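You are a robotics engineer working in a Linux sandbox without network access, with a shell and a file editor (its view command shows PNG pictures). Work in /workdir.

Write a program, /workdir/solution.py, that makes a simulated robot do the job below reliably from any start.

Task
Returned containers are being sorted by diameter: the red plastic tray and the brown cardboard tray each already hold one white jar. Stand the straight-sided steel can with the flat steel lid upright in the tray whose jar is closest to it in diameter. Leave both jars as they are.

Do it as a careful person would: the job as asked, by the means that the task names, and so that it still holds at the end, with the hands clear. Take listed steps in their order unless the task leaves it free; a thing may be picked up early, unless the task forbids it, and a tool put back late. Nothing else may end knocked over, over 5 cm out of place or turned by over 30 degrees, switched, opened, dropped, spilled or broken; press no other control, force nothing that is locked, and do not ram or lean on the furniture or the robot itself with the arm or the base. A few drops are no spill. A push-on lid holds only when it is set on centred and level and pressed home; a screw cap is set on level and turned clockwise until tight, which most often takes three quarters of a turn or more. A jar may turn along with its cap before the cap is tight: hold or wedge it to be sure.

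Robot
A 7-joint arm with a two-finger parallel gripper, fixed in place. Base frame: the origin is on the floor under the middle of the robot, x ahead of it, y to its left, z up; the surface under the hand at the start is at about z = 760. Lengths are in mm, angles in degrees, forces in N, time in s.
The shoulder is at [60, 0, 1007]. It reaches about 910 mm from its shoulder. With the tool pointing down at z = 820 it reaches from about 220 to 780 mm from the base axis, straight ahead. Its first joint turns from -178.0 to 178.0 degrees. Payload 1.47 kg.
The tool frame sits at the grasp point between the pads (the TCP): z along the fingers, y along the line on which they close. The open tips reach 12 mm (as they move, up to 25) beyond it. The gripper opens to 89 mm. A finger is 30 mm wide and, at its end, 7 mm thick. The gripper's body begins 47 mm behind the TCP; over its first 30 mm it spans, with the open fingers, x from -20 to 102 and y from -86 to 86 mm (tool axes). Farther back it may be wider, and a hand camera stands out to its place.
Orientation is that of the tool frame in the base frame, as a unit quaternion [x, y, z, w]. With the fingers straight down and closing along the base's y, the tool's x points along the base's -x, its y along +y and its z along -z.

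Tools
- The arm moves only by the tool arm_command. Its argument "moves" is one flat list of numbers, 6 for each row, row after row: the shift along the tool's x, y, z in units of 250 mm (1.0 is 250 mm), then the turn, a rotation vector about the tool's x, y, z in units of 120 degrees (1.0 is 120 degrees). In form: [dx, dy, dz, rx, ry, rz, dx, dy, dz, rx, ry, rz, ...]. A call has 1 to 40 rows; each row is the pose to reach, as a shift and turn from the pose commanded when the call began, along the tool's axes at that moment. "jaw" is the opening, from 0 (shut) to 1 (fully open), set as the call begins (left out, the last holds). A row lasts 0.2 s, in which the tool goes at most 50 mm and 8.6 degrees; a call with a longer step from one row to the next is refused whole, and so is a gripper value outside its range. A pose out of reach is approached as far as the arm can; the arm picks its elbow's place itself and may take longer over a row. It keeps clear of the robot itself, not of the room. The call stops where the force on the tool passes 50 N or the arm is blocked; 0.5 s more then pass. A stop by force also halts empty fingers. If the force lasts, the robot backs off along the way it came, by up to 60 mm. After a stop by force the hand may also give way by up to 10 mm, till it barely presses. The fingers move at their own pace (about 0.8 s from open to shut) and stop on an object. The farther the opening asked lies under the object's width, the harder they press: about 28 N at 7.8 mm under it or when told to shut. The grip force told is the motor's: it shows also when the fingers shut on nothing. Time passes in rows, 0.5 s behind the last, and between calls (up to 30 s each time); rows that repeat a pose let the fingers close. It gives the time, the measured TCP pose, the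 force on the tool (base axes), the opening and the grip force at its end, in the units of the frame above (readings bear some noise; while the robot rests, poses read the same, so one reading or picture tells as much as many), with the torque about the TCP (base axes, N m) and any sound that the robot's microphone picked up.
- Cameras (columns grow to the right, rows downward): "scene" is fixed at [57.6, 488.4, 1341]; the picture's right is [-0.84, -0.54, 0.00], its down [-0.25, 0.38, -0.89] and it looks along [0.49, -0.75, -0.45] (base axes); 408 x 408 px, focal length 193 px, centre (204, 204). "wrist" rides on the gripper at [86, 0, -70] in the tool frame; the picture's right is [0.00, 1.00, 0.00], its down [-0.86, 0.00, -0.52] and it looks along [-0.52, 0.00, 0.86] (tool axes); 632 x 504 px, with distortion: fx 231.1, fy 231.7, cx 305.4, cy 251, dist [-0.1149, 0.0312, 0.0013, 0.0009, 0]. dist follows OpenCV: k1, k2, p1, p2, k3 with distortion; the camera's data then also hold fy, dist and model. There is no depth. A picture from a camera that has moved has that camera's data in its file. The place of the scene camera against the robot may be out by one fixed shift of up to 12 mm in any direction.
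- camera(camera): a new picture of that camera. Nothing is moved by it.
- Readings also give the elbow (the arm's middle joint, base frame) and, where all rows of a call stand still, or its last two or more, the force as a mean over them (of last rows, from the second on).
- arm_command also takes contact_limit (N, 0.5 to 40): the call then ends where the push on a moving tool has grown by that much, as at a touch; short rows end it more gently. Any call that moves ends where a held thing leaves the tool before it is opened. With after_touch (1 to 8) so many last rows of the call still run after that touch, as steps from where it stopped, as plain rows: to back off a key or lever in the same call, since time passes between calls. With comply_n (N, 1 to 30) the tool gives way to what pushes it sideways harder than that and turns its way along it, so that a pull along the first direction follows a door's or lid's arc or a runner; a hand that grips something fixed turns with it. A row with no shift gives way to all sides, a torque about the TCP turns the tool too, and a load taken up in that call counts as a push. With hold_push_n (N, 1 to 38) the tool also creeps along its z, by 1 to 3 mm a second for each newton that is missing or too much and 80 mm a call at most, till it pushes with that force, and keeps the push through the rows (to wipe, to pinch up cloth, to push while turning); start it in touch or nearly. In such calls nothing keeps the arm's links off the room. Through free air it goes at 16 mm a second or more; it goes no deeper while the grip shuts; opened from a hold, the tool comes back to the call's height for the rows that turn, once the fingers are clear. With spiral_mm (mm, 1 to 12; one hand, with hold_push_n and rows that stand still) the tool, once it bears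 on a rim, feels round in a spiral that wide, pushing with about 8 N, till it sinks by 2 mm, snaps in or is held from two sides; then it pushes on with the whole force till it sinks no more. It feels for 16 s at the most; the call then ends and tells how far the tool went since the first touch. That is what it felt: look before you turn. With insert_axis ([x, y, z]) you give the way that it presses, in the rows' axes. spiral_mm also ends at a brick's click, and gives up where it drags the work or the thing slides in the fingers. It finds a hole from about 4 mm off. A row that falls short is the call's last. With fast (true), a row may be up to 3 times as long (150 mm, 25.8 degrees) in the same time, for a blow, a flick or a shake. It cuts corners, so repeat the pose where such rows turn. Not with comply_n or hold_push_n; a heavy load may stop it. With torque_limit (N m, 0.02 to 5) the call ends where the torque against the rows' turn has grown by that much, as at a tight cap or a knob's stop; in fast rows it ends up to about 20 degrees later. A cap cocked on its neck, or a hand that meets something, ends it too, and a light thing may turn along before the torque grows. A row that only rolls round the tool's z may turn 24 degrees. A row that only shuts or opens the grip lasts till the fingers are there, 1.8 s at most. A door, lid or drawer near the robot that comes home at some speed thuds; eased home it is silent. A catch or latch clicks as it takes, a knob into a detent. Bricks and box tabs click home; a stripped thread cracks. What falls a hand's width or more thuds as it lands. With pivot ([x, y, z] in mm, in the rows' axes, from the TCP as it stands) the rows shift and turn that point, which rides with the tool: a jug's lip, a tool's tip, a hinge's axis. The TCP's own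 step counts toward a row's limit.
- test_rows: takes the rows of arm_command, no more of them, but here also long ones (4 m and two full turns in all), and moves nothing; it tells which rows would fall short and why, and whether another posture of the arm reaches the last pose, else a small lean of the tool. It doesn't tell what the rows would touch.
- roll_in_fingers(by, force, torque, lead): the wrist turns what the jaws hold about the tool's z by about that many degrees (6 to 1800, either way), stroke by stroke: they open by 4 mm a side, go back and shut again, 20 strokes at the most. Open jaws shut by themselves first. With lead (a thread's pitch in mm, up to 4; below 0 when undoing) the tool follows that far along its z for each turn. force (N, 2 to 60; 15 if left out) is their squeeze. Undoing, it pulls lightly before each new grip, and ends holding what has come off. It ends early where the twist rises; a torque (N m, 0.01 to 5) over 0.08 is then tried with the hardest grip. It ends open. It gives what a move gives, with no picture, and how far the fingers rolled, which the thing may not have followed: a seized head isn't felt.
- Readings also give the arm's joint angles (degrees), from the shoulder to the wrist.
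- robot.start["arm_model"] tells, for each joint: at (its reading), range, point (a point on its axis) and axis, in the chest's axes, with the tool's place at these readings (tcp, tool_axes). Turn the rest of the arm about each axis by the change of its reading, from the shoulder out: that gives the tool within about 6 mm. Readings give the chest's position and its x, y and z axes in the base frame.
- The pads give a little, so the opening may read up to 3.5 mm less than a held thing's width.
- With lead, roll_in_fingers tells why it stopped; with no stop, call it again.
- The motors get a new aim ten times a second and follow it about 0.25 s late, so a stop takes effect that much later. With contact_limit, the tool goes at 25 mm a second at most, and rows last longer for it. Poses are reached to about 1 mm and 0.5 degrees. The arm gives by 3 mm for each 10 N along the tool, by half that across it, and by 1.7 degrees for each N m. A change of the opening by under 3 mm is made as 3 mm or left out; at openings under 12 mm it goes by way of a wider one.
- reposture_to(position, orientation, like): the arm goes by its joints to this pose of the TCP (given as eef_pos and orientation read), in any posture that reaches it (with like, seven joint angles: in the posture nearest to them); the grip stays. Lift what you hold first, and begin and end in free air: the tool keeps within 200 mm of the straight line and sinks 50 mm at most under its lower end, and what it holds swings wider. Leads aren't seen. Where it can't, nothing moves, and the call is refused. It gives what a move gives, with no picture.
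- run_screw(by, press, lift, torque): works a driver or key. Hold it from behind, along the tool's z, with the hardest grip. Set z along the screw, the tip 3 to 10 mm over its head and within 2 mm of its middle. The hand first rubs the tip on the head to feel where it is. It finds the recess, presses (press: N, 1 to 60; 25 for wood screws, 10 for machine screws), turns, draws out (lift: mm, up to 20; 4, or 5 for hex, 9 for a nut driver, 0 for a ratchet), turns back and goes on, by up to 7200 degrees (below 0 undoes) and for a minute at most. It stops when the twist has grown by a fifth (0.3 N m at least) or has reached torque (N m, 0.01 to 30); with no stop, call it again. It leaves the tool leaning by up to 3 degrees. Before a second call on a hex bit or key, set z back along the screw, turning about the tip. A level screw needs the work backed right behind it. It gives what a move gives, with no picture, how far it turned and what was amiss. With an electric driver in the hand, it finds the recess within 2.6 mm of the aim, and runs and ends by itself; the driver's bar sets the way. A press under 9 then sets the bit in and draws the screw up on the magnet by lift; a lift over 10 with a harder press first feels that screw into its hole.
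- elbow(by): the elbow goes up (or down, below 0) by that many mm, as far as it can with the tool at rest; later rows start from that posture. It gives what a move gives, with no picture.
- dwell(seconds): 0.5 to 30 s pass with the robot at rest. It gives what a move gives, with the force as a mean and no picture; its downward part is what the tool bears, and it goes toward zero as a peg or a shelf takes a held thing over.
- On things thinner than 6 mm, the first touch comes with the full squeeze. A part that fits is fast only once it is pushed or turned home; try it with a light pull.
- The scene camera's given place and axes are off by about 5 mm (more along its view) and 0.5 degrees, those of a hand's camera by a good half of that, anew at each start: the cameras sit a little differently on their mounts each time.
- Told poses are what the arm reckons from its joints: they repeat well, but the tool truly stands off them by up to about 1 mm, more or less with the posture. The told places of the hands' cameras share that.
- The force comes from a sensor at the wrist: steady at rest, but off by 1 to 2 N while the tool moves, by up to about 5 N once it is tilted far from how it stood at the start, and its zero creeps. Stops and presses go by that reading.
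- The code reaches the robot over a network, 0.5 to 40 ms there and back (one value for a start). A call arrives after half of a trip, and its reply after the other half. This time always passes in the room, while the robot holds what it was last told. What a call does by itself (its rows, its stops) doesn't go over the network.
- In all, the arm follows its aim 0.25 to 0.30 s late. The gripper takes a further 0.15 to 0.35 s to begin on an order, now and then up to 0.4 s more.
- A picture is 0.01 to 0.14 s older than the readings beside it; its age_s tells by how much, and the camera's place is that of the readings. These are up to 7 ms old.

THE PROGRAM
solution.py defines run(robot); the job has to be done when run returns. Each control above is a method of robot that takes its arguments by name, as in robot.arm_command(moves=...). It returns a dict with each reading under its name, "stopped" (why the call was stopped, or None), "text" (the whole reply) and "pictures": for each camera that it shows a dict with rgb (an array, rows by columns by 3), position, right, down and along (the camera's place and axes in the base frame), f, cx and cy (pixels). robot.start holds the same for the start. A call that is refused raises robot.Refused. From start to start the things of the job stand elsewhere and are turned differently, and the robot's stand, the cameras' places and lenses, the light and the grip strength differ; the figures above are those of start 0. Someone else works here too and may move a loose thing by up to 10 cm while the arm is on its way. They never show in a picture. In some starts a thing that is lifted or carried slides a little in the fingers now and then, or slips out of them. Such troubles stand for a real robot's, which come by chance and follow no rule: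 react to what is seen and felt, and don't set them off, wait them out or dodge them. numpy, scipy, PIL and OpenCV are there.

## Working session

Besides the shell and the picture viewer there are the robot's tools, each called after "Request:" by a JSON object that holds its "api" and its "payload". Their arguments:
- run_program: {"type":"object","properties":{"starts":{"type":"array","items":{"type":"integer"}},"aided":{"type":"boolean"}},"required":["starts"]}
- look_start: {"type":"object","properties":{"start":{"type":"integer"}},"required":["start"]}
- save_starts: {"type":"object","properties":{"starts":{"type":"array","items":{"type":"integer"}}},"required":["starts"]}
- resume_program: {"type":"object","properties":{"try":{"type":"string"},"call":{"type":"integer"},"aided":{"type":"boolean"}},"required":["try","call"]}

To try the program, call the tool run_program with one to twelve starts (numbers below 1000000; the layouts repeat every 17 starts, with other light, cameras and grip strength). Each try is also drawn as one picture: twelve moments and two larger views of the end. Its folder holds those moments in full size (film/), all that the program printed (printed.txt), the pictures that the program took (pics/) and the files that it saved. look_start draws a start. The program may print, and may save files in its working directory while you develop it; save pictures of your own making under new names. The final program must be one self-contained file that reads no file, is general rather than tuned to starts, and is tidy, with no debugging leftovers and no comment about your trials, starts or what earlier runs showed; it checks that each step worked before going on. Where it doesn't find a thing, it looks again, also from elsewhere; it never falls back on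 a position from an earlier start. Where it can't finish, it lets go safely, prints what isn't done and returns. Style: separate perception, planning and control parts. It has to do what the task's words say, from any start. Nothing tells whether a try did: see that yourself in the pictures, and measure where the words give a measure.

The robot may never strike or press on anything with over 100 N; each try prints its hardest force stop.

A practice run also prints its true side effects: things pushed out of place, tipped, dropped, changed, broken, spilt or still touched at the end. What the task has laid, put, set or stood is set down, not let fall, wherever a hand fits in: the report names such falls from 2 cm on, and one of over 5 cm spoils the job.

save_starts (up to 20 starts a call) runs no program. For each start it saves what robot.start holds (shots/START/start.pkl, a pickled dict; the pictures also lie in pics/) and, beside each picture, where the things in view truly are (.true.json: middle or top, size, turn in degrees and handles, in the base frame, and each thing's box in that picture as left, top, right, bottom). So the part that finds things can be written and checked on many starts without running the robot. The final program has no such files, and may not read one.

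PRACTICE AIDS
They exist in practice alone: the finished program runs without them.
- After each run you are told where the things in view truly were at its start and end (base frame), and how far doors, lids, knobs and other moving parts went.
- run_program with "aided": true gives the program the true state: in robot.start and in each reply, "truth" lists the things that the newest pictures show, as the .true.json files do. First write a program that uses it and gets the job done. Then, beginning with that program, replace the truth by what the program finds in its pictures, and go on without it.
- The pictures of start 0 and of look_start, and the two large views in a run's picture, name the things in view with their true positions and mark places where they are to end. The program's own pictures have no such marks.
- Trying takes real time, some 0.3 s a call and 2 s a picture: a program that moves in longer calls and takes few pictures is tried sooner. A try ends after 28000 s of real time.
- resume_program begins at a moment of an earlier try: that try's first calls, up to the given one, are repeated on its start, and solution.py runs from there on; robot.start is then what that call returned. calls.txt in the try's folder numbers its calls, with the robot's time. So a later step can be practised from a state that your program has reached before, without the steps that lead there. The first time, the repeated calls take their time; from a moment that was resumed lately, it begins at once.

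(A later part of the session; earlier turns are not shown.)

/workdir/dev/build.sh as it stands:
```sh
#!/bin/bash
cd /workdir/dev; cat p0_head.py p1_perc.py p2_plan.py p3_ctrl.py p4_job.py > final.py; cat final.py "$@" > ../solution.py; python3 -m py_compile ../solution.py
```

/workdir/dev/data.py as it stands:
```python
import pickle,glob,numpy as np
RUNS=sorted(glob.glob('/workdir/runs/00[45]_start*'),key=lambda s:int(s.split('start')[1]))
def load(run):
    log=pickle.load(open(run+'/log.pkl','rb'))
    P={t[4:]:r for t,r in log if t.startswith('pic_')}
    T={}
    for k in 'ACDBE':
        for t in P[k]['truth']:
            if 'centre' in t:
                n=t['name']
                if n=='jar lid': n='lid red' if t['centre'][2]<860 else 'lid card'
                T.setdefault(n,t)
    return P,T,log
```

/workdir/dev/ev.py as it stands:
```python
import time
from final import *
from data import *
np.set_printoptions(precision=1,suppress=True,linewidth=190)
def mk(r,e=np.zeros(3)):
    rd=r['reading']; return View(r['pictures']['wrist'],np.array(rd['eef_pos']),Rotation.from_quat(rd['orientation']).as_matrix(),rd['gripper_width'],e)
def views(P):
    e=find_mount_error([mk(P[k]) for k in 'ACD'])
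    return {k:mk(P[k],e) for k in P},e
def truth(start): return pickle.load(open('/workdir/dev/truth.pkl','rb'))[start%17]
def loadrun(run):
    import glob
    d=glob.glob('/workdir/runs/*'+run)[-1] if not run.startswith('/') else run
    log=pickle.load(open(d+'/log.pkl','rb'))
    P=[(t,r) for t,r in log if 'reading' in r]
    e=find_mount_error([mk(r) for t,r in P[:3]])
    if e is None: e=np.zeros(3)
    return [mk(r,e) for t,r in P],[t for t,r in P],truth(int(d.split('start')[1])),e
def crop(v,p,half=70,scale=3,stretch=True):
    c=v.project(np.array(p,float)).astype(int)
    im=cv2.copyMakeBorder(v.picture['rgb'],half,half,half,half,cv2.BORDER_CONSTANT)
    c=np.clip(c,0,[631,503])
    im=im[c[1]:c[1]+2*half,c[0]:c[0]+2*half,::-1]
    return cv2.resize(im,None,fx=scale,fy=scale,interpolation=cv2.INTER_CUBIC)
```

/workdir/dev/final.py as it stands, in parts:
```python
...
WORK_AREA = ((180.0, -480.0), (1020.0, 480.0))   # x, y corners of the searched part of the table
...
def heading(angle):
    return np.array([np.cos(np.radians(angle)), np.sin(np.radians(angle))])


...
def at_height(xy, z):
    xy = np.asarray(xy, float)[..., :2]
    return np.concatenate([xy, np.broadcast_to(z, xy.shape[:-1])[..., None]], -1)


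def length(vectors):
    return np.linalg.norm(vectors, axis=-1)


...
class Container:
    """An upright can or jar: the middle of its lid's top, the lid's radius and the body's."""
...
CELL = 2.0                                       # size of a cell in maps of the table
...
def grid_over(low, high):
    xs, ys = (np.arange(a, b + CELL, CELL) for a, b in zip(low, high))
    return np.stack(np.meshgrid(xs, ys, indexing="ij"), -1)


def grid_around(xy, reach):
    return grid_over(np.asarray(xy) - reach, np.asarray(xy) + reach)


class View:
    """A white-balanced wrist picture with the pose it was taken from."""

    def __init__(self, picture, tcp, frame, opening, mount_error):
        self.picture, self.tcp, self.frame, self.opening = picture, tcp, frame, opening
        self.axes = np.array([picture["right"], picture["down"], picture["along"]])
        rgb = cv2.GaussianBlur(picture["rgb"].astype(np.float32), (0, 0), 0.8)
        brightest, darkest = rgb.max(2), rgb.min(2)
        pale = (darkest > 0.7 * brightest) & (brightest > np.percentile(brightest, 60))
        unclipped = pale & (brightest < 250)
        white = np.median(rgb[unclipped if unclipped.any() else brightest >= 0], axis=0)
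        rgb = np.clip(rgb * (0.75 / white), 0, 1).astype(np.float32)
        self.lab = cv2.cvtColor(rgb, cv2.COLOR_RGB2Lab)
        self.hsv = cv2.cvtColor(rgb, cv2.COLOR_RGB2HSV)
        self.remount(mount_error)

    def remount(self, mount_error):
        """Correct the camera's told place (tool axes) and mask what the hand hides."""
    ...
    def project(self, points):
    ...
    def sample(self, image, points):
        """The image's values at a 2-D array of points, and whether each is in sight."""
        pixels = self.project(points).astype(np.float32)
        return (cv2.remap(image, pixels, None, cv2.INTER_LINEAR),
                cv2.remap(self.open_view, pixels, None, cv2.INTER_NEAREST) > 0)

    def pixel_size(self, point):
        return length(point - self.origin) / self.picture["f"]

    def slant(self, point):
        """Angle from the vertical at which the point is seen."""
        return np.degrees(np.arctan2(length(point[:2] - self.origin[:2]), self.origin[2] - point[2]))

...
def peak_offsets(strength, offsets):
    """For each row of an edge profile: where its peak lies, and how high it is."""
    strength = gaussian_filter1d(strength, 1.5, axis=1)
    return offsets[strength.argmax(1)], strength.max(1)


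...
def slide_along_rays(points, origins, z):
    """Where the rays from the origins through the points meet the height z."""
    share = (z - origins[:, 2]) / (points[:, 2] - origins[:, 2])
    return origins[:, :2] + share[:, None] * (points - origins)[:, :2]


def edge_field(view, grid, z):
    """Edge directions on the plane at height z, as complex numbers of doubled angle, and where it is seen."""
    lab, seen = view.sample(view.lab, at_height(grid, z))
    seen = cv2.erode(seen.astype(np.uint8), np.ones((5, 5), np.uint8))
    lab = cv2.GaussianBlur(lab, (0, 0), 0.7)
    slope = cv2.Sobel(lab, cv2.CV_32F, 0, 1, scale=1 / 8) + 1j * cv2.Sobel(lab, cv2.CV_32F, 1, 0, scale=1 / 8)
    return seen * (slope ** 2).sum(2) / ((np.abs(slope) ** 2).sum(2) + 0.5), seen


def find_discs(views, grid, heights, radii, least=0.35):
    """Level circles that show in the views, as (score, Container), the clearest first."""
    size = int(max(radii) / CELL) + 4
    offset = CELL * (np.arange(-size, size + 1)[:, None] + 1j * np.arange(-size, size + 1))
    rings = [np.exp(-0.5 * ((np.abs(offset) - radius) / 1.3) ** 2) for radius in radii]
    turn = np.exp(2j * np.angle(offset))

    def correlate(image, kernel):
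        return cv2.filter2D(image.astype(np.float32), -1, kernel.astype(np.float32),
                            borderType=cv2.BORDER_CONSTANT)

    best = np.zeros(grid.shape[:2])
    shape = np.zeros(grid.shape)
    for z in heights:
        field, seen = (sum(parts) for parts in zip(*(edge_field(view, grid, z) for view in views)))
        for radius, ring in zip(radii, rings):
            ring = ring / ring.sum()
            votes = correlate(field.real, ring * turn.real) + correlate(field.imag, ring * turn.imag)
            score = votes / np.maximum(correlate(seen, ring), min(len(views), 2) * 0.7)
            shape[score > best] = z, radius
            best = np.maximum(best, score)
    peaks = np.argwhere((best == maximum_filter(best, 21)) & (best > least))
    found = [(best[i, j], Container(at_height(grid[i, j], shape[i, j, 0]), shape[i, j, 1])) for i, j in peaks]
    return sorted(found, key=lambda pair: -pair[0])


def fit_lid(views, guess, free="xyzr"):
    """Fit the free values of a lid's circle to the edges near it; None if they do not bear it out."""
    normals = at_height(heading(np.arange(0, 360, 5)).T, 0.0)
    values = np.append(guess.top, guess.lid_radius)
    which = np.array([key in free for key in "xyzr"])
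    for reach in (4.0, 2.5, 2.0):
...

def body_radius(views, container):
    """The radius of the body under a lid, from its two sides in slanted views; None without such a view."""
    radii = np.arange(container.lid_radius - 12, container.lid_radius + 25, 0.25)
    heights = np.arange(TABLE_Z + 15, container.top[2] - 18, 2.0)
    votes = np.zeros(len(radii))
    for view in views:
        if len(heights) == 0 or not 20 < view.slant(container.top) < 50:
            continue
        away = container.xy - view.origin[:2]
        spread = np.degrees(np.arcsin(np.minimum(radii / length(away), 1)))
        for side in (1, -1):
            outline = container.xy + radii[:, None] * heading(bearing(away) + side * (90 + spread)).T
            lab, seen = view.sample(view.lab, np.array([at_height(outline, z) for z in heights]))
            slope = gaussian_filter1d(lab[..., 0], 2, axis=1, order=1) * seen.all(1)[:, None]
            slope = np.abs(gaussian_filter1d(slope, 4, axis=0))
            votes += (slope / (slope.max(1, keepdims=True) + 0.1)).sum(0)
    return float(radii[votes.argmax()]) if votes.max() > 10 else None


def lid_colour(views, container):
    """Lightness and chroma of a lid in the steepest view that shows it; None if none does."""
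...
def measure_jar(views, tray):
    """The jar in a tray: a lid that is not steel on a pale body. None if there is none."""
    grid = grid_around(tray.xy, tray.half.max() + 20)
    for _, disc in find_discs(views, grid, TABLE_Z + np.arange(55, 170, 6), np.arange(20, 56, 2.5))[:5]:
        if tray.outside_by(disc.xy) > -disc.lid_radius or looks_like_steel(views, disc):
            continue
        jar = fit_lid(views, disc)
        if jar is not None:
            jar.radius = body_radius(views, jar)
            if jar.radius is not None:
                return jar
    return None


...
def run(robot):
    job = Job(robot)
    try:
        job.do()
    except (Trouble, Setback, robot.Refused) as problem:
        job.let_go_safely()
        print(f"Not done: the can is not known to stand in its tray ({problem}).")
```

```bash
cd /workdir/dev && python3 - <<'E'
import re
s=open('p1_perc.py').read()
a=s.index('def edge_field(view'); b=s.index('def body_radius(')
new='''def edge_field(view, grid, z):
    """Edge directions on the plane at height z, as complex numbers of doubled angle, and where it is seen."""
    plane = at_height(grid, z)
    edges, seen = view.sample(view.edges, plane)
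    pixels = view.project(plane)
    to_plane = np.gradient(pixels, axis=0) + 1j * np.gradient(pixels, axis=1)
    normal = np.sqrt(edges[..., 0] + 1j * edges[..., 1])
    turned = (normal.real * to_plane[..., 0] + normal.imag * to_plane[..., 1]) ** 2
    return seen * np.abs(normal) ** 2 * turned / (np.abs(turned) + 1e-9), seen


def find_discs(views, grid, heights, radii, least):
    """Level circles that show in the views, as (score, Container), the clearest first."""
    size = int(max(radii) / CELL) + 4
    offset = CELL * (np.arange(-size, size + 1)[:, None] + 1j * np.arange(-size, size + 1))
    rings = [np.exp(-0.5 * ((np.abs(offset) - radius) / 1.0) ** 2) for radius in radii]
    turn = np.exp(2j * np.angle(offset))

    def correlate(image, kernel):
        return cv2.filter2D(image.astype(np.float32), -1, kernel.astype(np.float32),
                            borderType=cv2.BORDER_CONSTANT)

    best = np.zeros(grid.shape[:2])
    shape = np.zeros(grid.shape)
    for z in heights:
        field, seen = (sum(parts) for parts in zip(*(edge_field(view, grid, z) for view in views)))
        for radius, ring in zip(radii, rings):
            ring = ring / ring.sum()
            votes = correlate(field.real, ring * turn.real) + correlate(field.imag, ring * turn.imag)
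            score = votes / np.maximum(correlate(seen, ring), min(len(views), 2) * 0.8)
            shape[score > best] = z, radius
            best = np.maximum(best, score)
    peaks = np.argwhere((best == maximum_filter(best, 21)) & (best > least))
    found = [(best[i, j], Container(at_height(grid[i, j], shape[i, j, 0]), shape[i, j, 1])) for i, j in peaks]
    return sorted(found, key=lambda pair: -pair[0])


def rim_points(view, top, radius, reach):
    """For each seen sector of a level circle, the sharpest step or line within reach of it."""
    pixel = view.pixel_size(top)
    offsets = np.arange(-reach - 4 * pixel, reach + 4 * pixel, pixel / 4)
    normals = at_height(heading(np.arange(0, 360, 1.0)).T, 0.0)
    lab, seen = view.sample(view.detail, top + normals[:, None] * (radius + offsets)[:, None])
    profiles = lab.reshape(40, 9, len(offsets), 3).mean(1)
    step, line = (gaussian_filter1d(profiles, 3, axis=1, order=order) for order in (1, 2))
    strength = (step ** 2 + (4 * line) ** 2).sum(2)
    found, _ = peak_offsets(strength[:, 16:-16], offsets[16:-16])
    return (top + normals[4::9] * (radius + found)[:, None])[seen.reshape(40, -1).all(1)]


def fit_lid(views, guess, free="xyzr"):
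    """Fit the free values of a lid's circle to the edges near it; None if they do not bear it out."""
    values = np.append(guess.top, guess.lid_radius)
    which = np.array([key in free for key in "xyzr"])
    for reach in (4.0, 3.0, 3.0):
        found = [rim_points(view, values[:3], values[3], reach) for view in views]
        points = np.vstack(found)
        origins = np.vstack([np.tile(view.origin, (len(part), 1)) for view, part in zip(views, found)])
        slack = 0.6 + 0.4 * length(points - origins) / views[0].picture["f"]
        if len(points) < 16:
            return None

        def misfit(trial):
            values[which] = trial
            return (length(slide_along_rays(points, origins, values[2]) - values[:2]) - values[3]) / slack

        rest = misfit(least_squares(misfit, values[which], loss="cauchy").x)
    global LASTFIT; LASTFIT = np.mean(np.abs(rest) < 1)
    if np.mean(np.abs(rest) < 1) < 0.6:
        return None
    return replace(guess, top=values[:3], lid_radius=values[3])


'''
s=s[:a]+new+s[b:]
s=s.replace('''        self.hsv = cv2.cvtColor(rgb, cv2.COLOR_RGB2HSV)
''','''        self.hsv = cv2.cvtColor(rgb, cv2.COLOR_RGB2HSV)
        self.detail = self.lab - cv2.GaussianBlur(self.lab, (0, 0), 2.5)
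        self.edges = sharp_edges(self.detail)
''')
s=s.replace('''class View:
''','''def sharp_edges(detail):
    """Steps and thin lines, faint or strong: per pixel a vector of doubled angle, of length 1 at most."""
    def slope(image):
        return cv2.Sobel(image, -1, 1, 0, scale=1 / 8) + 1j * cv2.Sobel(image, -1, 0, 1, scale=1 / 8)

    step = slope(detail)
    parts = np.concatenate([step, 1.4 * slope(step.real.copy()), 1.4 * slope(step.imag.copy())], axis=2)
    directed = (parts ** 2).sum(2)
    directed = cv2.GaussianBlur(np.dstack([directed.real, directed.imag]), (0, 0), 1.0)
    energy = cv2.GaussianBlur((np.abs(parts) ** 2).sum(2), (0, 0), 1.0)
    grain = np.percentile(energy, 30) + 0.005
    return (directed / (maximum_filter(energy, 5) + 2 * grain)[..., None]).astype(np.float32)


class View:
''',1)
s=s.replace("np.arange(20, 56, 2.5))[:5]","np.arange(20, 56, 2.5), least=0.2)[:5]")
open('p1_perc.py','w').write(s)
E
./build.sh devlog.py; cat > t3.py <<'E'
from ev import *
import final,glob,sys
from multiprocessing import Pool
def one(run):
    V,tags,T,e=loadrun(run)
    c=np.array(T['pot lid']['centre'])+[0,0,7]
    out=[]
    last=min([i for i,t in enumerate(tags) if 'carry' in t]+[40,len(V)])
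    for i in range(last):
        v=V[i]
        ring=c+39.5*at_height(heading(np.arange(0,360,10)).T,0.)
        _,seen=v.sample(v.lab,ring[None])
        if seen.mean()<0.6 or v.slant(c)>40: continue
        grid=grid_around(c[:2]+[0.7,-0.9],130+39)
        d=find_discs([v],grid,[872],[39.5],least=0.05)
        true=[(s,x) for s,x in d if length(x.xy-c[:2])<8]
        false=[(s,x) for s,x in d if length(x.xy-c[:2])>=8]
        f=None; q=0
        if true: f=fit_lid([v],true[0][1],'xy'); q=final.LASTFIT
        ff=[]
        for s,x in false[:3]:
            final.LASTFIT=0; fit_lid([v],x,'xy'); ff.append(final.LASTFIT)
        out.append(f"{run[-8:]} {i:2d} {tags[i].split('<')[-1][:9]:9s} sl {v.slant(c):2.0f} px {v.pixel_size(c):.2f} seen {seen.mean():.2f} true {true[0][0] if true else 0:.2f} q {q:.2f} err {None if f is None else f.xy-c[:2]} | false {false[0][0]:.2f} {false[0][1].xy} q {max(ff):.2f}")
    return out
if __name__=='__main__':
    for o in Pool(4).map(one,sorted(glob.glob('/workdir/runs/00[67]_start*'))): print('\n'.join(o[:9]))
E
nproc; time python3 t3.py
```

```text
2
start100  0 first_loo sl 13 px 1.57 seen 1.00 true 0.44 q 0.85 err [-1.4  1.6] | false 0.21 [534.7  77.1] q 0.50
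start100  1 first_loo sl 29 px 1.75 seen 0.83 true 0.50 q 0.71 err [0.5 1.5] | false 0.16 [286.7 -64.9] q 0.49
start100  5 find_tray sl 34 px 1.38 seen 0.61 true 0.40 q 0.87 err [1.  2.4] | false 0.20 [224.7  77.1] q 0.47
start100  9 find_can  sl 31 px 1.13 seen 1.00 true 0.48 q 0.93 err [0.8 1.6] | false 0.43 [360.7 221.1] q 0.50
start100 10 find_can  sl  7 px 0.97 seen 1.00 true 0.47 q 0.88 err [0.  1.5] | false 0.19 [546.7  77.1] q 0.50
start100 11 find_can  sl 33 px 1.15 seen 1.00 true 0.67 q 0.97 err [ 0.4 -0.8] | false 0.22 [546.7  81.1] q 0.53
start100 12 pick      sl 24 px 0.93 seen 1.00 true 0.51 q 0.95 err [-0.3  1.5] | false 0.52 [216.7  37.1] q 0.57
start100 13 pick      sl 35 px 0.65 seen 1.00 true 0.49 q 0.93 err [-1.5  0.3] | false 0.28 [258.7  41.1] q 0.39
start114  0 first_loo sl 23 px 1.65 seen 1.00 true 0.44 q 0.58 err None | false 0.27 [210.7 154.1] q 0.45
start114  5 find_tray sl 34 px 1.37 seen 0.61 true 0.41 q 0.77 err [-3.5  3.1] | false 0.34 [170.7  12.1] q 0.45
start114 18 find_can  sl 23 px 1.64 seen 1.00 true 0.46 q 0.53 err None | false 0.28 [210.7 154.1] q 0.42
start114 33 find_can  sl 25 px 1.67 seen 1.00 true 0.58 q 0.80 err [-0.7  1.1] | false 0.27 [182.7 206.1] q 0.59
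start105  0 first_loo sl 18 px 1.58 seen 1.00 true 0.43 q 0.57 err None | false 0.23 [198.7 156.1] q 0.52
start105  1 first_loo sl 36 px 1.86 seen 0.67 true 0.53 q 0.83 err [ 0.2 -0.1] | false 0.28 [170.7 -27.9] q 0.41
start105  5 find_tray sl 38 px 1.40 seen 1.00 true 0.56 q 0.80 err [-1.1  3.5] | false 0.45 [196.7  -9.9] q 0.50
start105 12 find_can  sl 32 px 1.15 seen 1.00 true 0.56 q 0.93 err [ 0.5 -0.7] | false 0.50 [170.7  -9.9] q 0.42
start105 13 find_can  sl  6 px 0.98 seen 1.00 true 0.46 q 0.78 err [ 0.6 -0.1] | false 0.24 [192.7  -7.9] q 0.44
start105 14 find_can  sl 32 px 1.14 seen 1.00 true 0.52 q 0.78 err [-1.3  0.8] | false 0.24 [454.7 -47.9] q 0.38
start105 21 find_can  sl 18 px 1.59 seen 1.00 true 0.35 q 0.45 err None | false 0.26 [168.7  40.1] q 0.48
start105 22 find_can  sl 36 px 1.86 seen 0.67 true 0.47 q 0.71 err [-0.3  0.6] | false 0.26 [170.7 -27.9] q 0.45
start105 24 find_can  sl 33 px 1.11 seen 1.00 true 0.53 q 0.95 err [ 0.5 -0.8] | false 0.51 [174.7  -7.9] q 0.60
start107  0 first_loo sl 21 px 1.60 seen 1.00 true 0.49 q 0.72 err [-0.6  1.4] | false 0.37 [170.7  37.1] q 0.42
start107  1 first_loo sl 38 px 1.91 seen 0.67 true 0.50 q 0.75 err [ 0.2 -0.1] | false 0.30 [166.7 -24.9] q 0.35
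start107  5 find_tray sl 39 px 1.40 seen 0.64 true 0.44 q 0.78 err [0.5 2.2] | false 0.39 [186.7 -10.9] q 0.42
start107 15 find_can  sl 32 px 1.13 seen 1.00 true 0.53 q 0.85 err [ 0.1 -0.4] | false 0.54 [166.7  -2.9] q 0.65
start107 16 find_can  sl  8 px 0.97 seen 1.00 true 0.48 q 0.70 err [-0.   0.5] | false 0.23 [168.7 139.1] q 0.76
start107 17 find_can  sl 33 px 1.14 seen 1.00 true 0.60 q 0.93 err [0.2 0.8] | false 0.22 [150.7  47.1] q 0.38
start107 18 pick      sl 26 px 0.89 seen 1.00 true 0.36 q 0.62 err [0.7 0.5] | false 0.46 [196.7  67.1] q 0.45
start107 19 find_can  sl 32 px 1.15 seen 1.00 true 0.56 q 0.90 err [-0.5 -0.5] | false 0.53 [164.7  -2.9] q 0.72
start107 20 find_can  sl  6 px 0.99 seen 1.00 true 0.45 q 0.72 err [0.2 0.4] | false 0.23 [142.7  37.1] q 0.71
start111  0 first_loo sl 25 px 1.69 seen 0.75 true 0.48 q 0.61 err [ 0.7 -1.4] | false 0.45 [407.7 328.1] q 0.48
start111 18 find_can  sl 24 px 1.68 seen 0.72 true 0.48 q 0.61 err [ 0.4 -1.3] | false 0.45 [407.7 328.1] q 0.40
start111 33 find_can  sl 25 px 1.69 seen 1.00 true 0.55 q 0.72 err [ 0.2 -1.2] | false 0.27 [181.7 208.1] q 0.50
start111 34 find_can  sl 33 px 1.15 seen 1.00 true 0.61 q 0.95 err [-0.3  1.2] | false 0.37 [165.7  14.1] q 0.50
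start111 35 find_can  sl  6 px 0.97 seen 1.00 true 0.48 q 0.75 err [-0.2  0.8] | false 0.43 [361.7 318.1] q 0.60
start111 36 find_can  sl 33 px 1.15 seen 1.00 true 0.49 q 0.82 err [1.7 0.6] | false 0.20 [141.7 216.1] q 0.42
start111 37 pick      sl 23 px 0.95 seen 1.00 true 0.57 q 0.78 err [ 0.3 -0.3] | false 0.43 [177.7  72.1] q 0.68
start111 38 pick      sl 33 px 0.67 seen 1.00 true 0.59 q 0.85 err [-0.7 -0.6] | false 0.26 [209.7  84.1] q 0.71
start112  1 first_loo sl 19 px 1.59 seen 1.00 true 0.55 q 0.75 err [-0.2  3.1] | false 0.41 [ 359.7 -220.9] q 0.50
start112  4 find_tray sl 31 px 1.30 seen 0.81 true 0.54 q 0.86 err [1.2 2.5] | false 0.25 [ 277.7 -196.9] q 0.33
start112  5 find_tray sl 25 px 1.23 seen 1.00 true 0.49 q 0.85 err [-0.9  2.3] | false 0.47 [ 345.7 -238.9] q 0.60
start112  7 find_tray sl 28 px 1.26 seen 1.00 true 0.42 q 0.75 err [-0.   2.9] | false 0.36 [ 343.7 -238.9] q 0.47
start112  8 find_tray sl 12 px 1.14 seen 1.00 true 0.49 q 0.94 err [-1.   2.3] | false 0.45 [ 341.7 -232.9] q 0.53
start112 12 find_can  sl 31 px 1.17 seen 1.00 true 0.53 q 0.85 err [-1.1 -0. ] | false 0.31 [ 323.7 -238.9] q 0.45
start112 13 find_can  sl  7 px 1.02 seen 1.00 true 0.53 q 0.85 err [0.9 0.8] | false 0.41 [ 335.7 -234.9] q 0.50
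start112 14 find_can  sl 32 px 1.18 seen 1.00 true 0.68 q 1.00 err [-1. -1.] | false 0.44 [157.7  27.1] q 0.55
start112 15 pick      sl 22 px 0.92 seen 1.00 true 0.43 q 0.93 err [0.2 1.2] | false 0.47 [165.7 -56.9] q 0.62
start115  0 first_loo sl 23 px 1.64 seen 1.00 true 0.42 q 0.70 err [-1.7  0.9] | false 0.22 [197.7 155.1] q 0.33
start115  1 first_loo sl 33 px 1.81 seen 0.64 true 0.43 q 0.75 err [-2.1 -0. ] | false 0.27 [167.7 -30.9] q 0.28
start115  5 find_tray sl 40 px 1.45 seen 1.00 true 0.46 q 0.82 err [-3.6  3.2] | false 0.41 [187.7 -30.9] q 0.45
start115 12 find_can  sl 32 px 1.14 seen 1.00 true 0.45 q 0.82 err [-2.  -1.9] | false 0.52 [151.7 -26.9] q 0.50
start115 13 find_can  sl  7 px 0.98 seen 1.00 true 0.42 q 0.90 err [-1.4 -0.5] | false 0.46 [137.7  21.1] q 0.53
start115 14 find_can  sl 33 px 1.16 seen 1.00 true 0.41 q 0.90 err [0.7 0.2] | false 0.21 [155.7  25.1] q 0.40
start115 21 find_can  sl 23 px 1.63 seen 1.00 true 0.24 q 0.55 err None | false 0.21 [197.7 153.1] q 0.59
start115 22 find_can  sl 34 px 1.81 seen 0.69 true 0.36 q 0.69 err [-2.5 -2.3] | false 0.28 [165.7 -30.9] q 0.33
start115 27 find_can  sl 33 px 1.12 seen 1.00 true 0.47 q 0.82 err [-2.2 -1.2] | false 0.54 [153.7 -26.9] q 0.54
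start116  1 first_loo sl 27 px 1.72 seen 1.00 true 0.58 q 0.81 err [ 0.  -0.8] | false 0.23 [ 309.7 -169.9] q 0.43
start116  5 find_tray sl 34 px 1.38 seen 1.00 true 0.61 q 0.85 err [1.3 1.6] | false 0.38 [191.7 -31.9] q 0.42
start116  9 find_can  sl 32 px 1.18 seen 1.00 true 0.49 q 0.82 err [0.6 0.3] | false 0.28 [ 159.7 -127.9] q 0.58
start116 10 find_can  sl  8 px 1.01 seen 1.00 true 0.55 q 0.95 err [-0.2 -1.6] | false 0.50 [123.7 -17.9] q 0.47
start116 11 find_can  sl 32 px 1.17 seen 1.00 true 0.62 q 0.95 err [-0.8  0.5] | false 0.48 [135.7  38.1] q 0.57
start116 12 pick      sl 21 px 0.95 seen 1.00 true 0.51 q 0.95 err [-1.5 -0.8] | false 0.50 [117.7 -39.9] q 0.62
start116 13 pick      sl 30 px 0.66 seen 1.00 true 0.52 q 0.97 err [-0.5 -0.2] | false 0.26 [155.7  20.1] q 0.42
start116 14 find_can  sl 32 px 1.18 seen 1.00 true 0.50 q 0.88 err [-0.   0.8] | false 0.27 [ 159.7 -129.9] q 0.48
start116 15 find_can  sl  7 px 1.01 seen 1.00 true 0.52 q 0.82 err [-0.8 -1.8] | false 0.52 [125.7 -17.9] q 0.53
real	0m28.431s
user	0m41.188s
sys	0m6.239s
```

```bash
cd /workdir/dev && cat > t4.py <<'E'
from ev import *
import final,glob,sys
from multiprocessing import Pool
def one(run):
    V,tags,T,e=loadrun(run)
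    c=np.array(T['pot lid']['centre'])+[0,0,7]
    out=[]
    grid=grid_over(*WORK_AREA)
    for i in range(3):
        v=V[i]
        d=find_discs([v],grid,[870],np.arange(30,50,1.5),least=0.28)
        for s,x in d[:7]:
            col=lid_colour([v],x)
            if col is None or col[1]>12 or col[0]<30: continue
            ring=at_height(x.xy+np.array([6,10,14])[:,None,None]*heading(np.arange(0,360,10)).T+x.lid_radius*heading(np.arange(0,360,10)).T,870)
            lab,seen=v.sample(v.lab,ring)
            bare=((length(lab[...,1:])<7)&(lab[...,0]>40))[seen].mean()
            p=at_height(grid_around(x.xy,x.lid_radius*.55),870); l,sn=v.sample(v.lab,p)
            out.append(f"{run[-8:]} {i} {'TRUE ' if length(x.xy-c[:2])<12 else '     '} s {s:.2f} {x.xy} r {x.lid_radius} sl {v.slant(x.top):.0f} L {col[0]:.0f} C {col[1]:.1f} bare {bare:.2f} sd {l[sn][:,0].std():.1f}")
    return out
if __name__=='__main__':
    for o in Pool(2).map(one,sorted(glob.glob('/workdir/runs/00[67]_start*'))): print('\n'.join(o))
E
time python3 t4.py
```

```text
start100 0       s 0.49 [338. 360.] r 34.5 sl 35 L 86 C 9.4 bare 0.00 sd 0.4
start100 0 TRUE  s 0.44 [372.  76.] r 39.0 sl 13 L 58 C 3.2 bare 1.00 sd 1.5
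start100 0       s 0.41 [716. 318.] r 33.0 sl 43 L 85 C 9.3 bare 0.42 sd 0.5
start100 0       s 0.39 [678. 292.] r 49.5 sl 39 L 84 C 10.2 bare 0.09 sd 7.2
start100 0       s 0.38 [638. 266.] r 43.5 sl 34 L 82 C 10.5 bare 0.00 sd 7.6
start100 0       s 0.38 [656.  78.] r 30.0 sl 32 L 62 C 7.4 bare 0.12 sd 11.0
start100 1 TRUE  s 0.49 [374.  78.] r 39.0 sl 29 L 49 C 1.1 bare 1.00 sd 1.5
start100 1       s 0.37 [ 796. -292.] r 43.5 sl 49 L 33 C 10.1 bare 0.20 sd 7.8
start100 1       s 0.36 [ 800. -174.] r 46.5 sl 46 L 31 C 9.9 bare 0.24 sd 7.5
start100 1       s 0.35 [662.  30.] r 33.0 sl 37 L 55 C 3.4 bare 0.13 sd 9.5
start100 2       s 0.40 [690. 244.] r 42.0 sl 33 L 86 C 7.9 bare 0.01 sd 5.7
start100 2       s 0.36 [690. 290.] r 49.5 sl 38 L 83 C 8.7 bare 0.11 sd 2.5
start114 0       s 0.44 [366. 374.] r 43.5 sl 36 L 84 C 4.2 bare 0.34 sd 3.0
start114 0 TRUE  s 0.44 [296. 164.] r 40.5 sl 23 L 58 C 1.4 bare 0.92 sd 1.4
start114 0       s 0.43 [638. 348.] r 45.0 sl 40 L 80 C 5.5 bare 0.32 sd 5.4
start114 0       s 0.42 [802. -80.] r 45.0 sl 50 L 37 C 9.8 bare 0.30 sd 8.2
start114 0       s 0.40 [714. 432.] r 33.0 sl 49 L 83 C 6.8 bare 0.91 sd 0.2
start114 1       s 0.39 [802. -70.] r 45.0 sl 46 L 32 C 9.8 bare 0.22 sd 7.1
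start114 1       s 0.39 [ 798. -186.] r 45.0 sl 46 L 33 C 10.5 bare 0.20 sd 7.7
start114 1       s 0.35 [638. 298.] r 43.5 sl 52 L 70 C 4.9 bare 0.44 sd 3.2
start114 1       s 0.35 [ 712. -186.] r 45.0 sl 38 L 32 C 11.7 bare 0.19 sd 7.5
start114 2       s 0.41 [688. 324.] r 43.5 sl 41 L 80 C 4.0 bare 0.38 sd 4.4
start114 2       s 0.40 [622. 434.] r 31.5 sl 50 L 56 C 9.6 bare 0.77 sd 0.6
start114 2       s 0.40 [750. 438.] r 30.0 sl 50 L 57 C 9.6 bare 0.74 sd 0.4
start114 2       s 0.39 [ 718. -388.] r 31.5 sl 49 L 52 C 0.7 bare 0.56 sd 16.0
start114 2       s 0.37 [ 774. -404.] r 34.5 sl 51 L 68 C 11.2 bare 0.43 sd 1.7
start114 2       s 0.36 [688. 386.] r 49.5 sl 46 L 82 C 4.1 bare 0.68 sd 2.6
start105 0       s 0.62 [394. 416.] r 34.5 sl 39 L 87 C 7.8 bare 0.33 sd 0.4
start105 0       s 0.57 [772. 374.] r 33.0 sl 49 L 88 C 7.8 bare 0.32 sd 0.6
start105 0       s 0.45 [408. 336.] r 45.0 sl 31 L 79 C 7.4 bare 0.00 sd 3.5
start105 0 TRUE  s 0.45 [328. 116.] r 40.5 sl 18 L 58 C 2.1 bare 0.81 sd 0.9
start105 0       s 0.43 [682. 308.] r 45.0 sl 40 L 72 C 8.4 bare 0.03 sd 3.7
start105 1 TRUE  s 0.53 [330. 116.] r 39.0 sl 36 L 66 C 1.8 bare 0.99 sd 1.8
start105 1       s 0.41 [680. 256.] r 42.0 sl 51 L 66 C 8.6 bare 0.19 sd 1.1
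start105 1       s 0.40 [ 854. -124.] r 48.0 sl 50 L 38 C 11.0 bare 0.25 sd 9.3
start105 1       s 0.38 [ 852. -242.] r 45.0 sl 51 L 40 C 11.6 bare 0.24 sd 8.9
start105 2       s 0.71 [746. 388.] r 34.5 sl 47 L 85 C 7.7 bare 0.19 sd 0.7
start105 2       s 0.43 [730. 284.] r 43.5 sl 37 L 71 C 8.1 bare 0.00 sd 4.4
start105 2       s 0.38 [ 766. -434.] r 31.5 sl 53 L 51 C 2.7 bare 0.53 sd 14.6
start105 2       s 0.37 [ 654. -462.] r 30.0 sl 54 L 54 C 2.3 bare 0.77 sd 16.8
start107 0 TRUE  s 0.50 [310. 128.] r 40.5 sl 21 L 59 C 1.1 bare 1.00 sd 1.4
start107 0       s 0.47 [336. 416.] r 34.5 sl 42 L 87 C 6.7 bare 0.39 sd 0.4
start107 0       s 0.47 [718. 376.] r 33.0 sl 47 L 87 C 6.9 bare 0.46 sd 0.5
start107 0       s 0.44 [638. 304.] r 42.0 sl 37 L 78 C 9.0 bare 0.04 sd 5.4
start107 0       s 0.41 [366. 336.] r 46.5 sl 33 L 85 C 8.5 bare 0.07 sd 3.4
start107 0       s 0.40 [710. 122.] r 30.0 sl 37 L 57 C 4.4 bare 0.24 sd 9.5
start107 1 TRUE  s 0.51 [312. 126.] r 39.0 sl 38 L 65 C 1.2 bare 1.00 sd 1.7
start107 1       s 0.41 [678. 330.] r 49.5 sl 55 L 79 C 8.4 bare 0.10 sd 2.8
start107 1       s 0.41 [ 798. -242.] r 43.5 sl 47 L 37 C 11.0 bare 0.21 sd 8.0
start107 1       s 0.41 [ 802. -124.] r 46.5 sl 46 L 36 C 10.4 bare 0.23 sd 7.5
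start107 1       s 0.37 [816.   0.] r 30.0 sl 48 L 64 C 0.4 bare 0.22 sd 1.0
start107 2       s 0.56 [688. 388.] r 34.5 sl 47 L 85 C 6.9 bare 0.22 sd 0.4
start107 2       s 0.47 [624. 392.] r 31.5 sl 47 L 63 C 10.4 bare 0.79 sd 0.5
start107 2       s 0.45 [752. 394.] r 31.5 sl 47 L 63 C 10.5 bare 0.81 sd 0.5
start107 2       s 0.45 [690. 284.] r 43.5 sl 37 L 79 C 9.5 bare 0.02 sd 6.4
start107 2       s 0.41 [ 718. -436.] r 31.5 sl 53 L 53 C 1.6 bare 0.53 sd 14.8
start107 2       s 0.35 [ 660. -428.] r 31.5 sl 52 L 82 C 1.4 bare 0.69 sd 3.0
start111 0       s 0.55 [394. 412.] r 34.5 sl 38 L 87 C 7.9 bare 0.33 sd 0.4
start111 0 TRUE  s 0.51 [278. 170.] r 40.5 sl 25 L 64 C 1.5 bare 0.54 sd 1.8
start111 0       s 0.46 [770. 372.] r 33.0 sl 49 L 84 C 7.7 bare 0.45 sd 0.7
start111 0       s 0.43 [680. 308.] r 45.0 sl 40 L 68 C 8.1 bare 0.11 sd 4.6
start111 0       s 0.43 [406. 334.] r 45.0 sl 30 L 81 C 7.0 bare 0.00 sd 3.0
start111 1       s 0.40 [ 850. -122.] r 46.5 sl 49 L 36 C 10.8 bare 0.22 sd 8.1
start111 1       s 0.38 [ 846. -240.] r 45.0 sl 50 L 36 C 11.0 bare 0.20 sd 8.7
start111 1       s 0.37 [724. 330.] r 49.5 sl 56 L 74 C 8.9 bare 0.09 sd 3.1
start111 1       s 0.36 [738. 200.] r 30.0 sl 50 L 60 C 10.7 bare 0.44 sd 1.1
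start111 2       s 0.59 [744. 386.] r 33.0 sl 46 L 84 C 8.4 bare 0.15 sd 0.7
start111 2       s 0.43 [730. 284.] r 43.5 sl 36 L 73 C 8.3 bare 0.02 sd 5.1
start111 2       s 0.37 [ 768. -442.] r 31.5 sl 53 L 55 C 2.6 bare 0.53 sd 14.4
start111 2       s 0.35 [ 656. -464.] r 30.0 sl 54 L 58 C 2.4 bare 0.68 sd 11.3
start111 2       s 0.34 [ 772. -466.] r 34.5 sl 54 L 54 C 2.7 bare 0.50 sd 17.7
start112 0       s 0.66 [336. 362.] r 34.5 sl 36 L 88 C 7.7 bare 0.05 sd 0.5
start112 0       s 0.52 [714. 320.] r 33.0 sl 43 L 82 C 7.4 bare 0.45 sd 0.7
start112 0       s 0.42 [638. 266.] r 43.5 sl 34 L 73 C 7.9 bare 0.07 sd 4.4
start112 0       s 0.41 [676. 294.] r 49.5 sl 39 L 72 C 7.6 bare 0.12 sd 4.8
start112 0       s 0.41 [366. 292.] r 42.0 sl 27 L 79 C 6.7 bare 0.00 sd 3.4
start112 0       s 0.37 [ 802. -286.] r 31.5 sl 57 L 39 C 8.7 bare 0.33 sd 1.6
start112 1 TRUE  s 0.55 [322. -66.] r 39.0 sl 20 L 55 C 2.5 bare 0.77 sd 1.3
start112 1       s 0.41 [ 802. -172.] r 48.0 sl 46 L 34 C 10.9 bare 0.23 sd 7.4
start112 1       s 0.40 [ 798. -292.] r 43.5 sl 49 L 36 C 11.0 bare 0.22 sd 7.2
start112 1       s 0.39 [702. 320.] r 37.5 sl 55 L 73 C 7.6 bare 0.51 sd 6.4
start112 1       s 0.37 [764.  48.] r 30.0 sl 46 L 51 C 6.4 bare 0.28 sd 8.1
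start112 2       s 0.59 [688. 334.] r 34.5 sl 42 L 84 C 8.0 bare 0.21 sd 0.4
start112 2       s 0.39 [688. 244.] r 42.0 sl 33 L 75 C 7.3 bare 0.00 sd 4.3
start112 2       s 0.38 [688. 290.] r 49.5 sl 38 L 74 C 7.6 bare 0.10 sd 5.0
start115 0       s 0.51 [334. 358.] r 36.0 sl 36 L 85 C 8.1 bare 0.02 sd 0.5
start115 0 TRUE  s 0.43 [300.  74.] r 40.5 sl 23 L 58 C 1.8 bare 0.97 sd 0.8
start115 0       s 0.37 [366. 292.] r 42.0 sl 27 L 84 C 9.0 bare 0.01 sd 3.4
start115 0       s 0.37 [636. 266.] r 42.0 sl 34 L 76 C 9.1 bare 0.00 sd 5.6
start115 0       s 0.36 [676. 294.] r 49.5 sl 39 L 78 C 8.9 bare 0.10 sd 5.2
start115 1 TRUE  s 0.43 [300.  72.] r 39.0 sl 33 L 58 C 0.9 bare 1.00 sd 1.6
start115 1       s 0.37 [ 796. -290.] r 43.5 sl 49 L 36 C 10.4 bare 0.21 sd 8.0
start115 1       s 0.37 [ 798. -170.] r 46.5 sl 46 L 35 C 10.2 bare 0.22 sd 7.7
start115 2       s 0.38 [686. 332.] r 33.0 sl 42 L 83 C 7.7 bare 0.23 sd 0.5
start115 2       s 0.37 [688. 242.] r 42.0 sl 32 L 80 C 9.3 bare 0.00 sd 5.1
start115 2       s 0.34 [864. -34.] r 40.5 sl 27 L 61 C 0.4 bare 0.16 sd 4.9
start116 0       s 0.66 [338. 358.] r 34.5 sl 35 L 86 C 7.4 bare 0.10 sd 0.4
start116 0       s 0.49 [718. 320.] r 33.0 sl 43 L 84 C 7.4 bare 0.52 sd 0.6
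start116 0       s 0.42 [638. 264.] r 40.5 sl 34 L 72 C 7.7 bare 0.08 sd 4.6
start116 0       s 0.39 [680. 294.] r 49.5 sl 39 L 74 C 7.5 bare 0.13 sd 5.5
start116 0       s 0.39 [370. 290.] r 40.5 sl 26 L 78 C 6.6 bare 0.04 sd 3.1
start116 1 TRUE  s 0.59 [270. -46.] r 40.5 sl 27 L 53 C 1.8 bare 0.65 sd 1.4
start116 1       s 0.41 [ 804. -176.] r 46.5 sl 46 L 33 C 10.6 bare 0.23 sd 7.4
start116 1       s 0.41 [ 800. -294.] r 43.5 sl 48 L 35 C 10.9 bare 0.26 sd 7.8
start116 1       s 0.36 [740. -10.] r 30.0 sl 42 L 51 C 6.2 bare 0.27 sd 7.0
start116 1       s 0.36 [716. 340.] r 33.0 sl 56 L 81 C 6.8 bare 0.58 sd 0.5
start116 2       s 0.52 [692. 330.] r 33.0 sl 41 L 84 C 7.9 bare 0.26 sd 0.6
start116 2       s 0.40 [692. 242.] r 42.0 sl 32 L 76 C 7.2 bare 0.00 sd 3.2
start116 2       s 0.39 [692. 288.] r 49.5 sl 37 L 74 C 7.6 bare 0.08 sd 4.6
real	0m28.095s
user	0m41.165s
sys	0m6.086s
```

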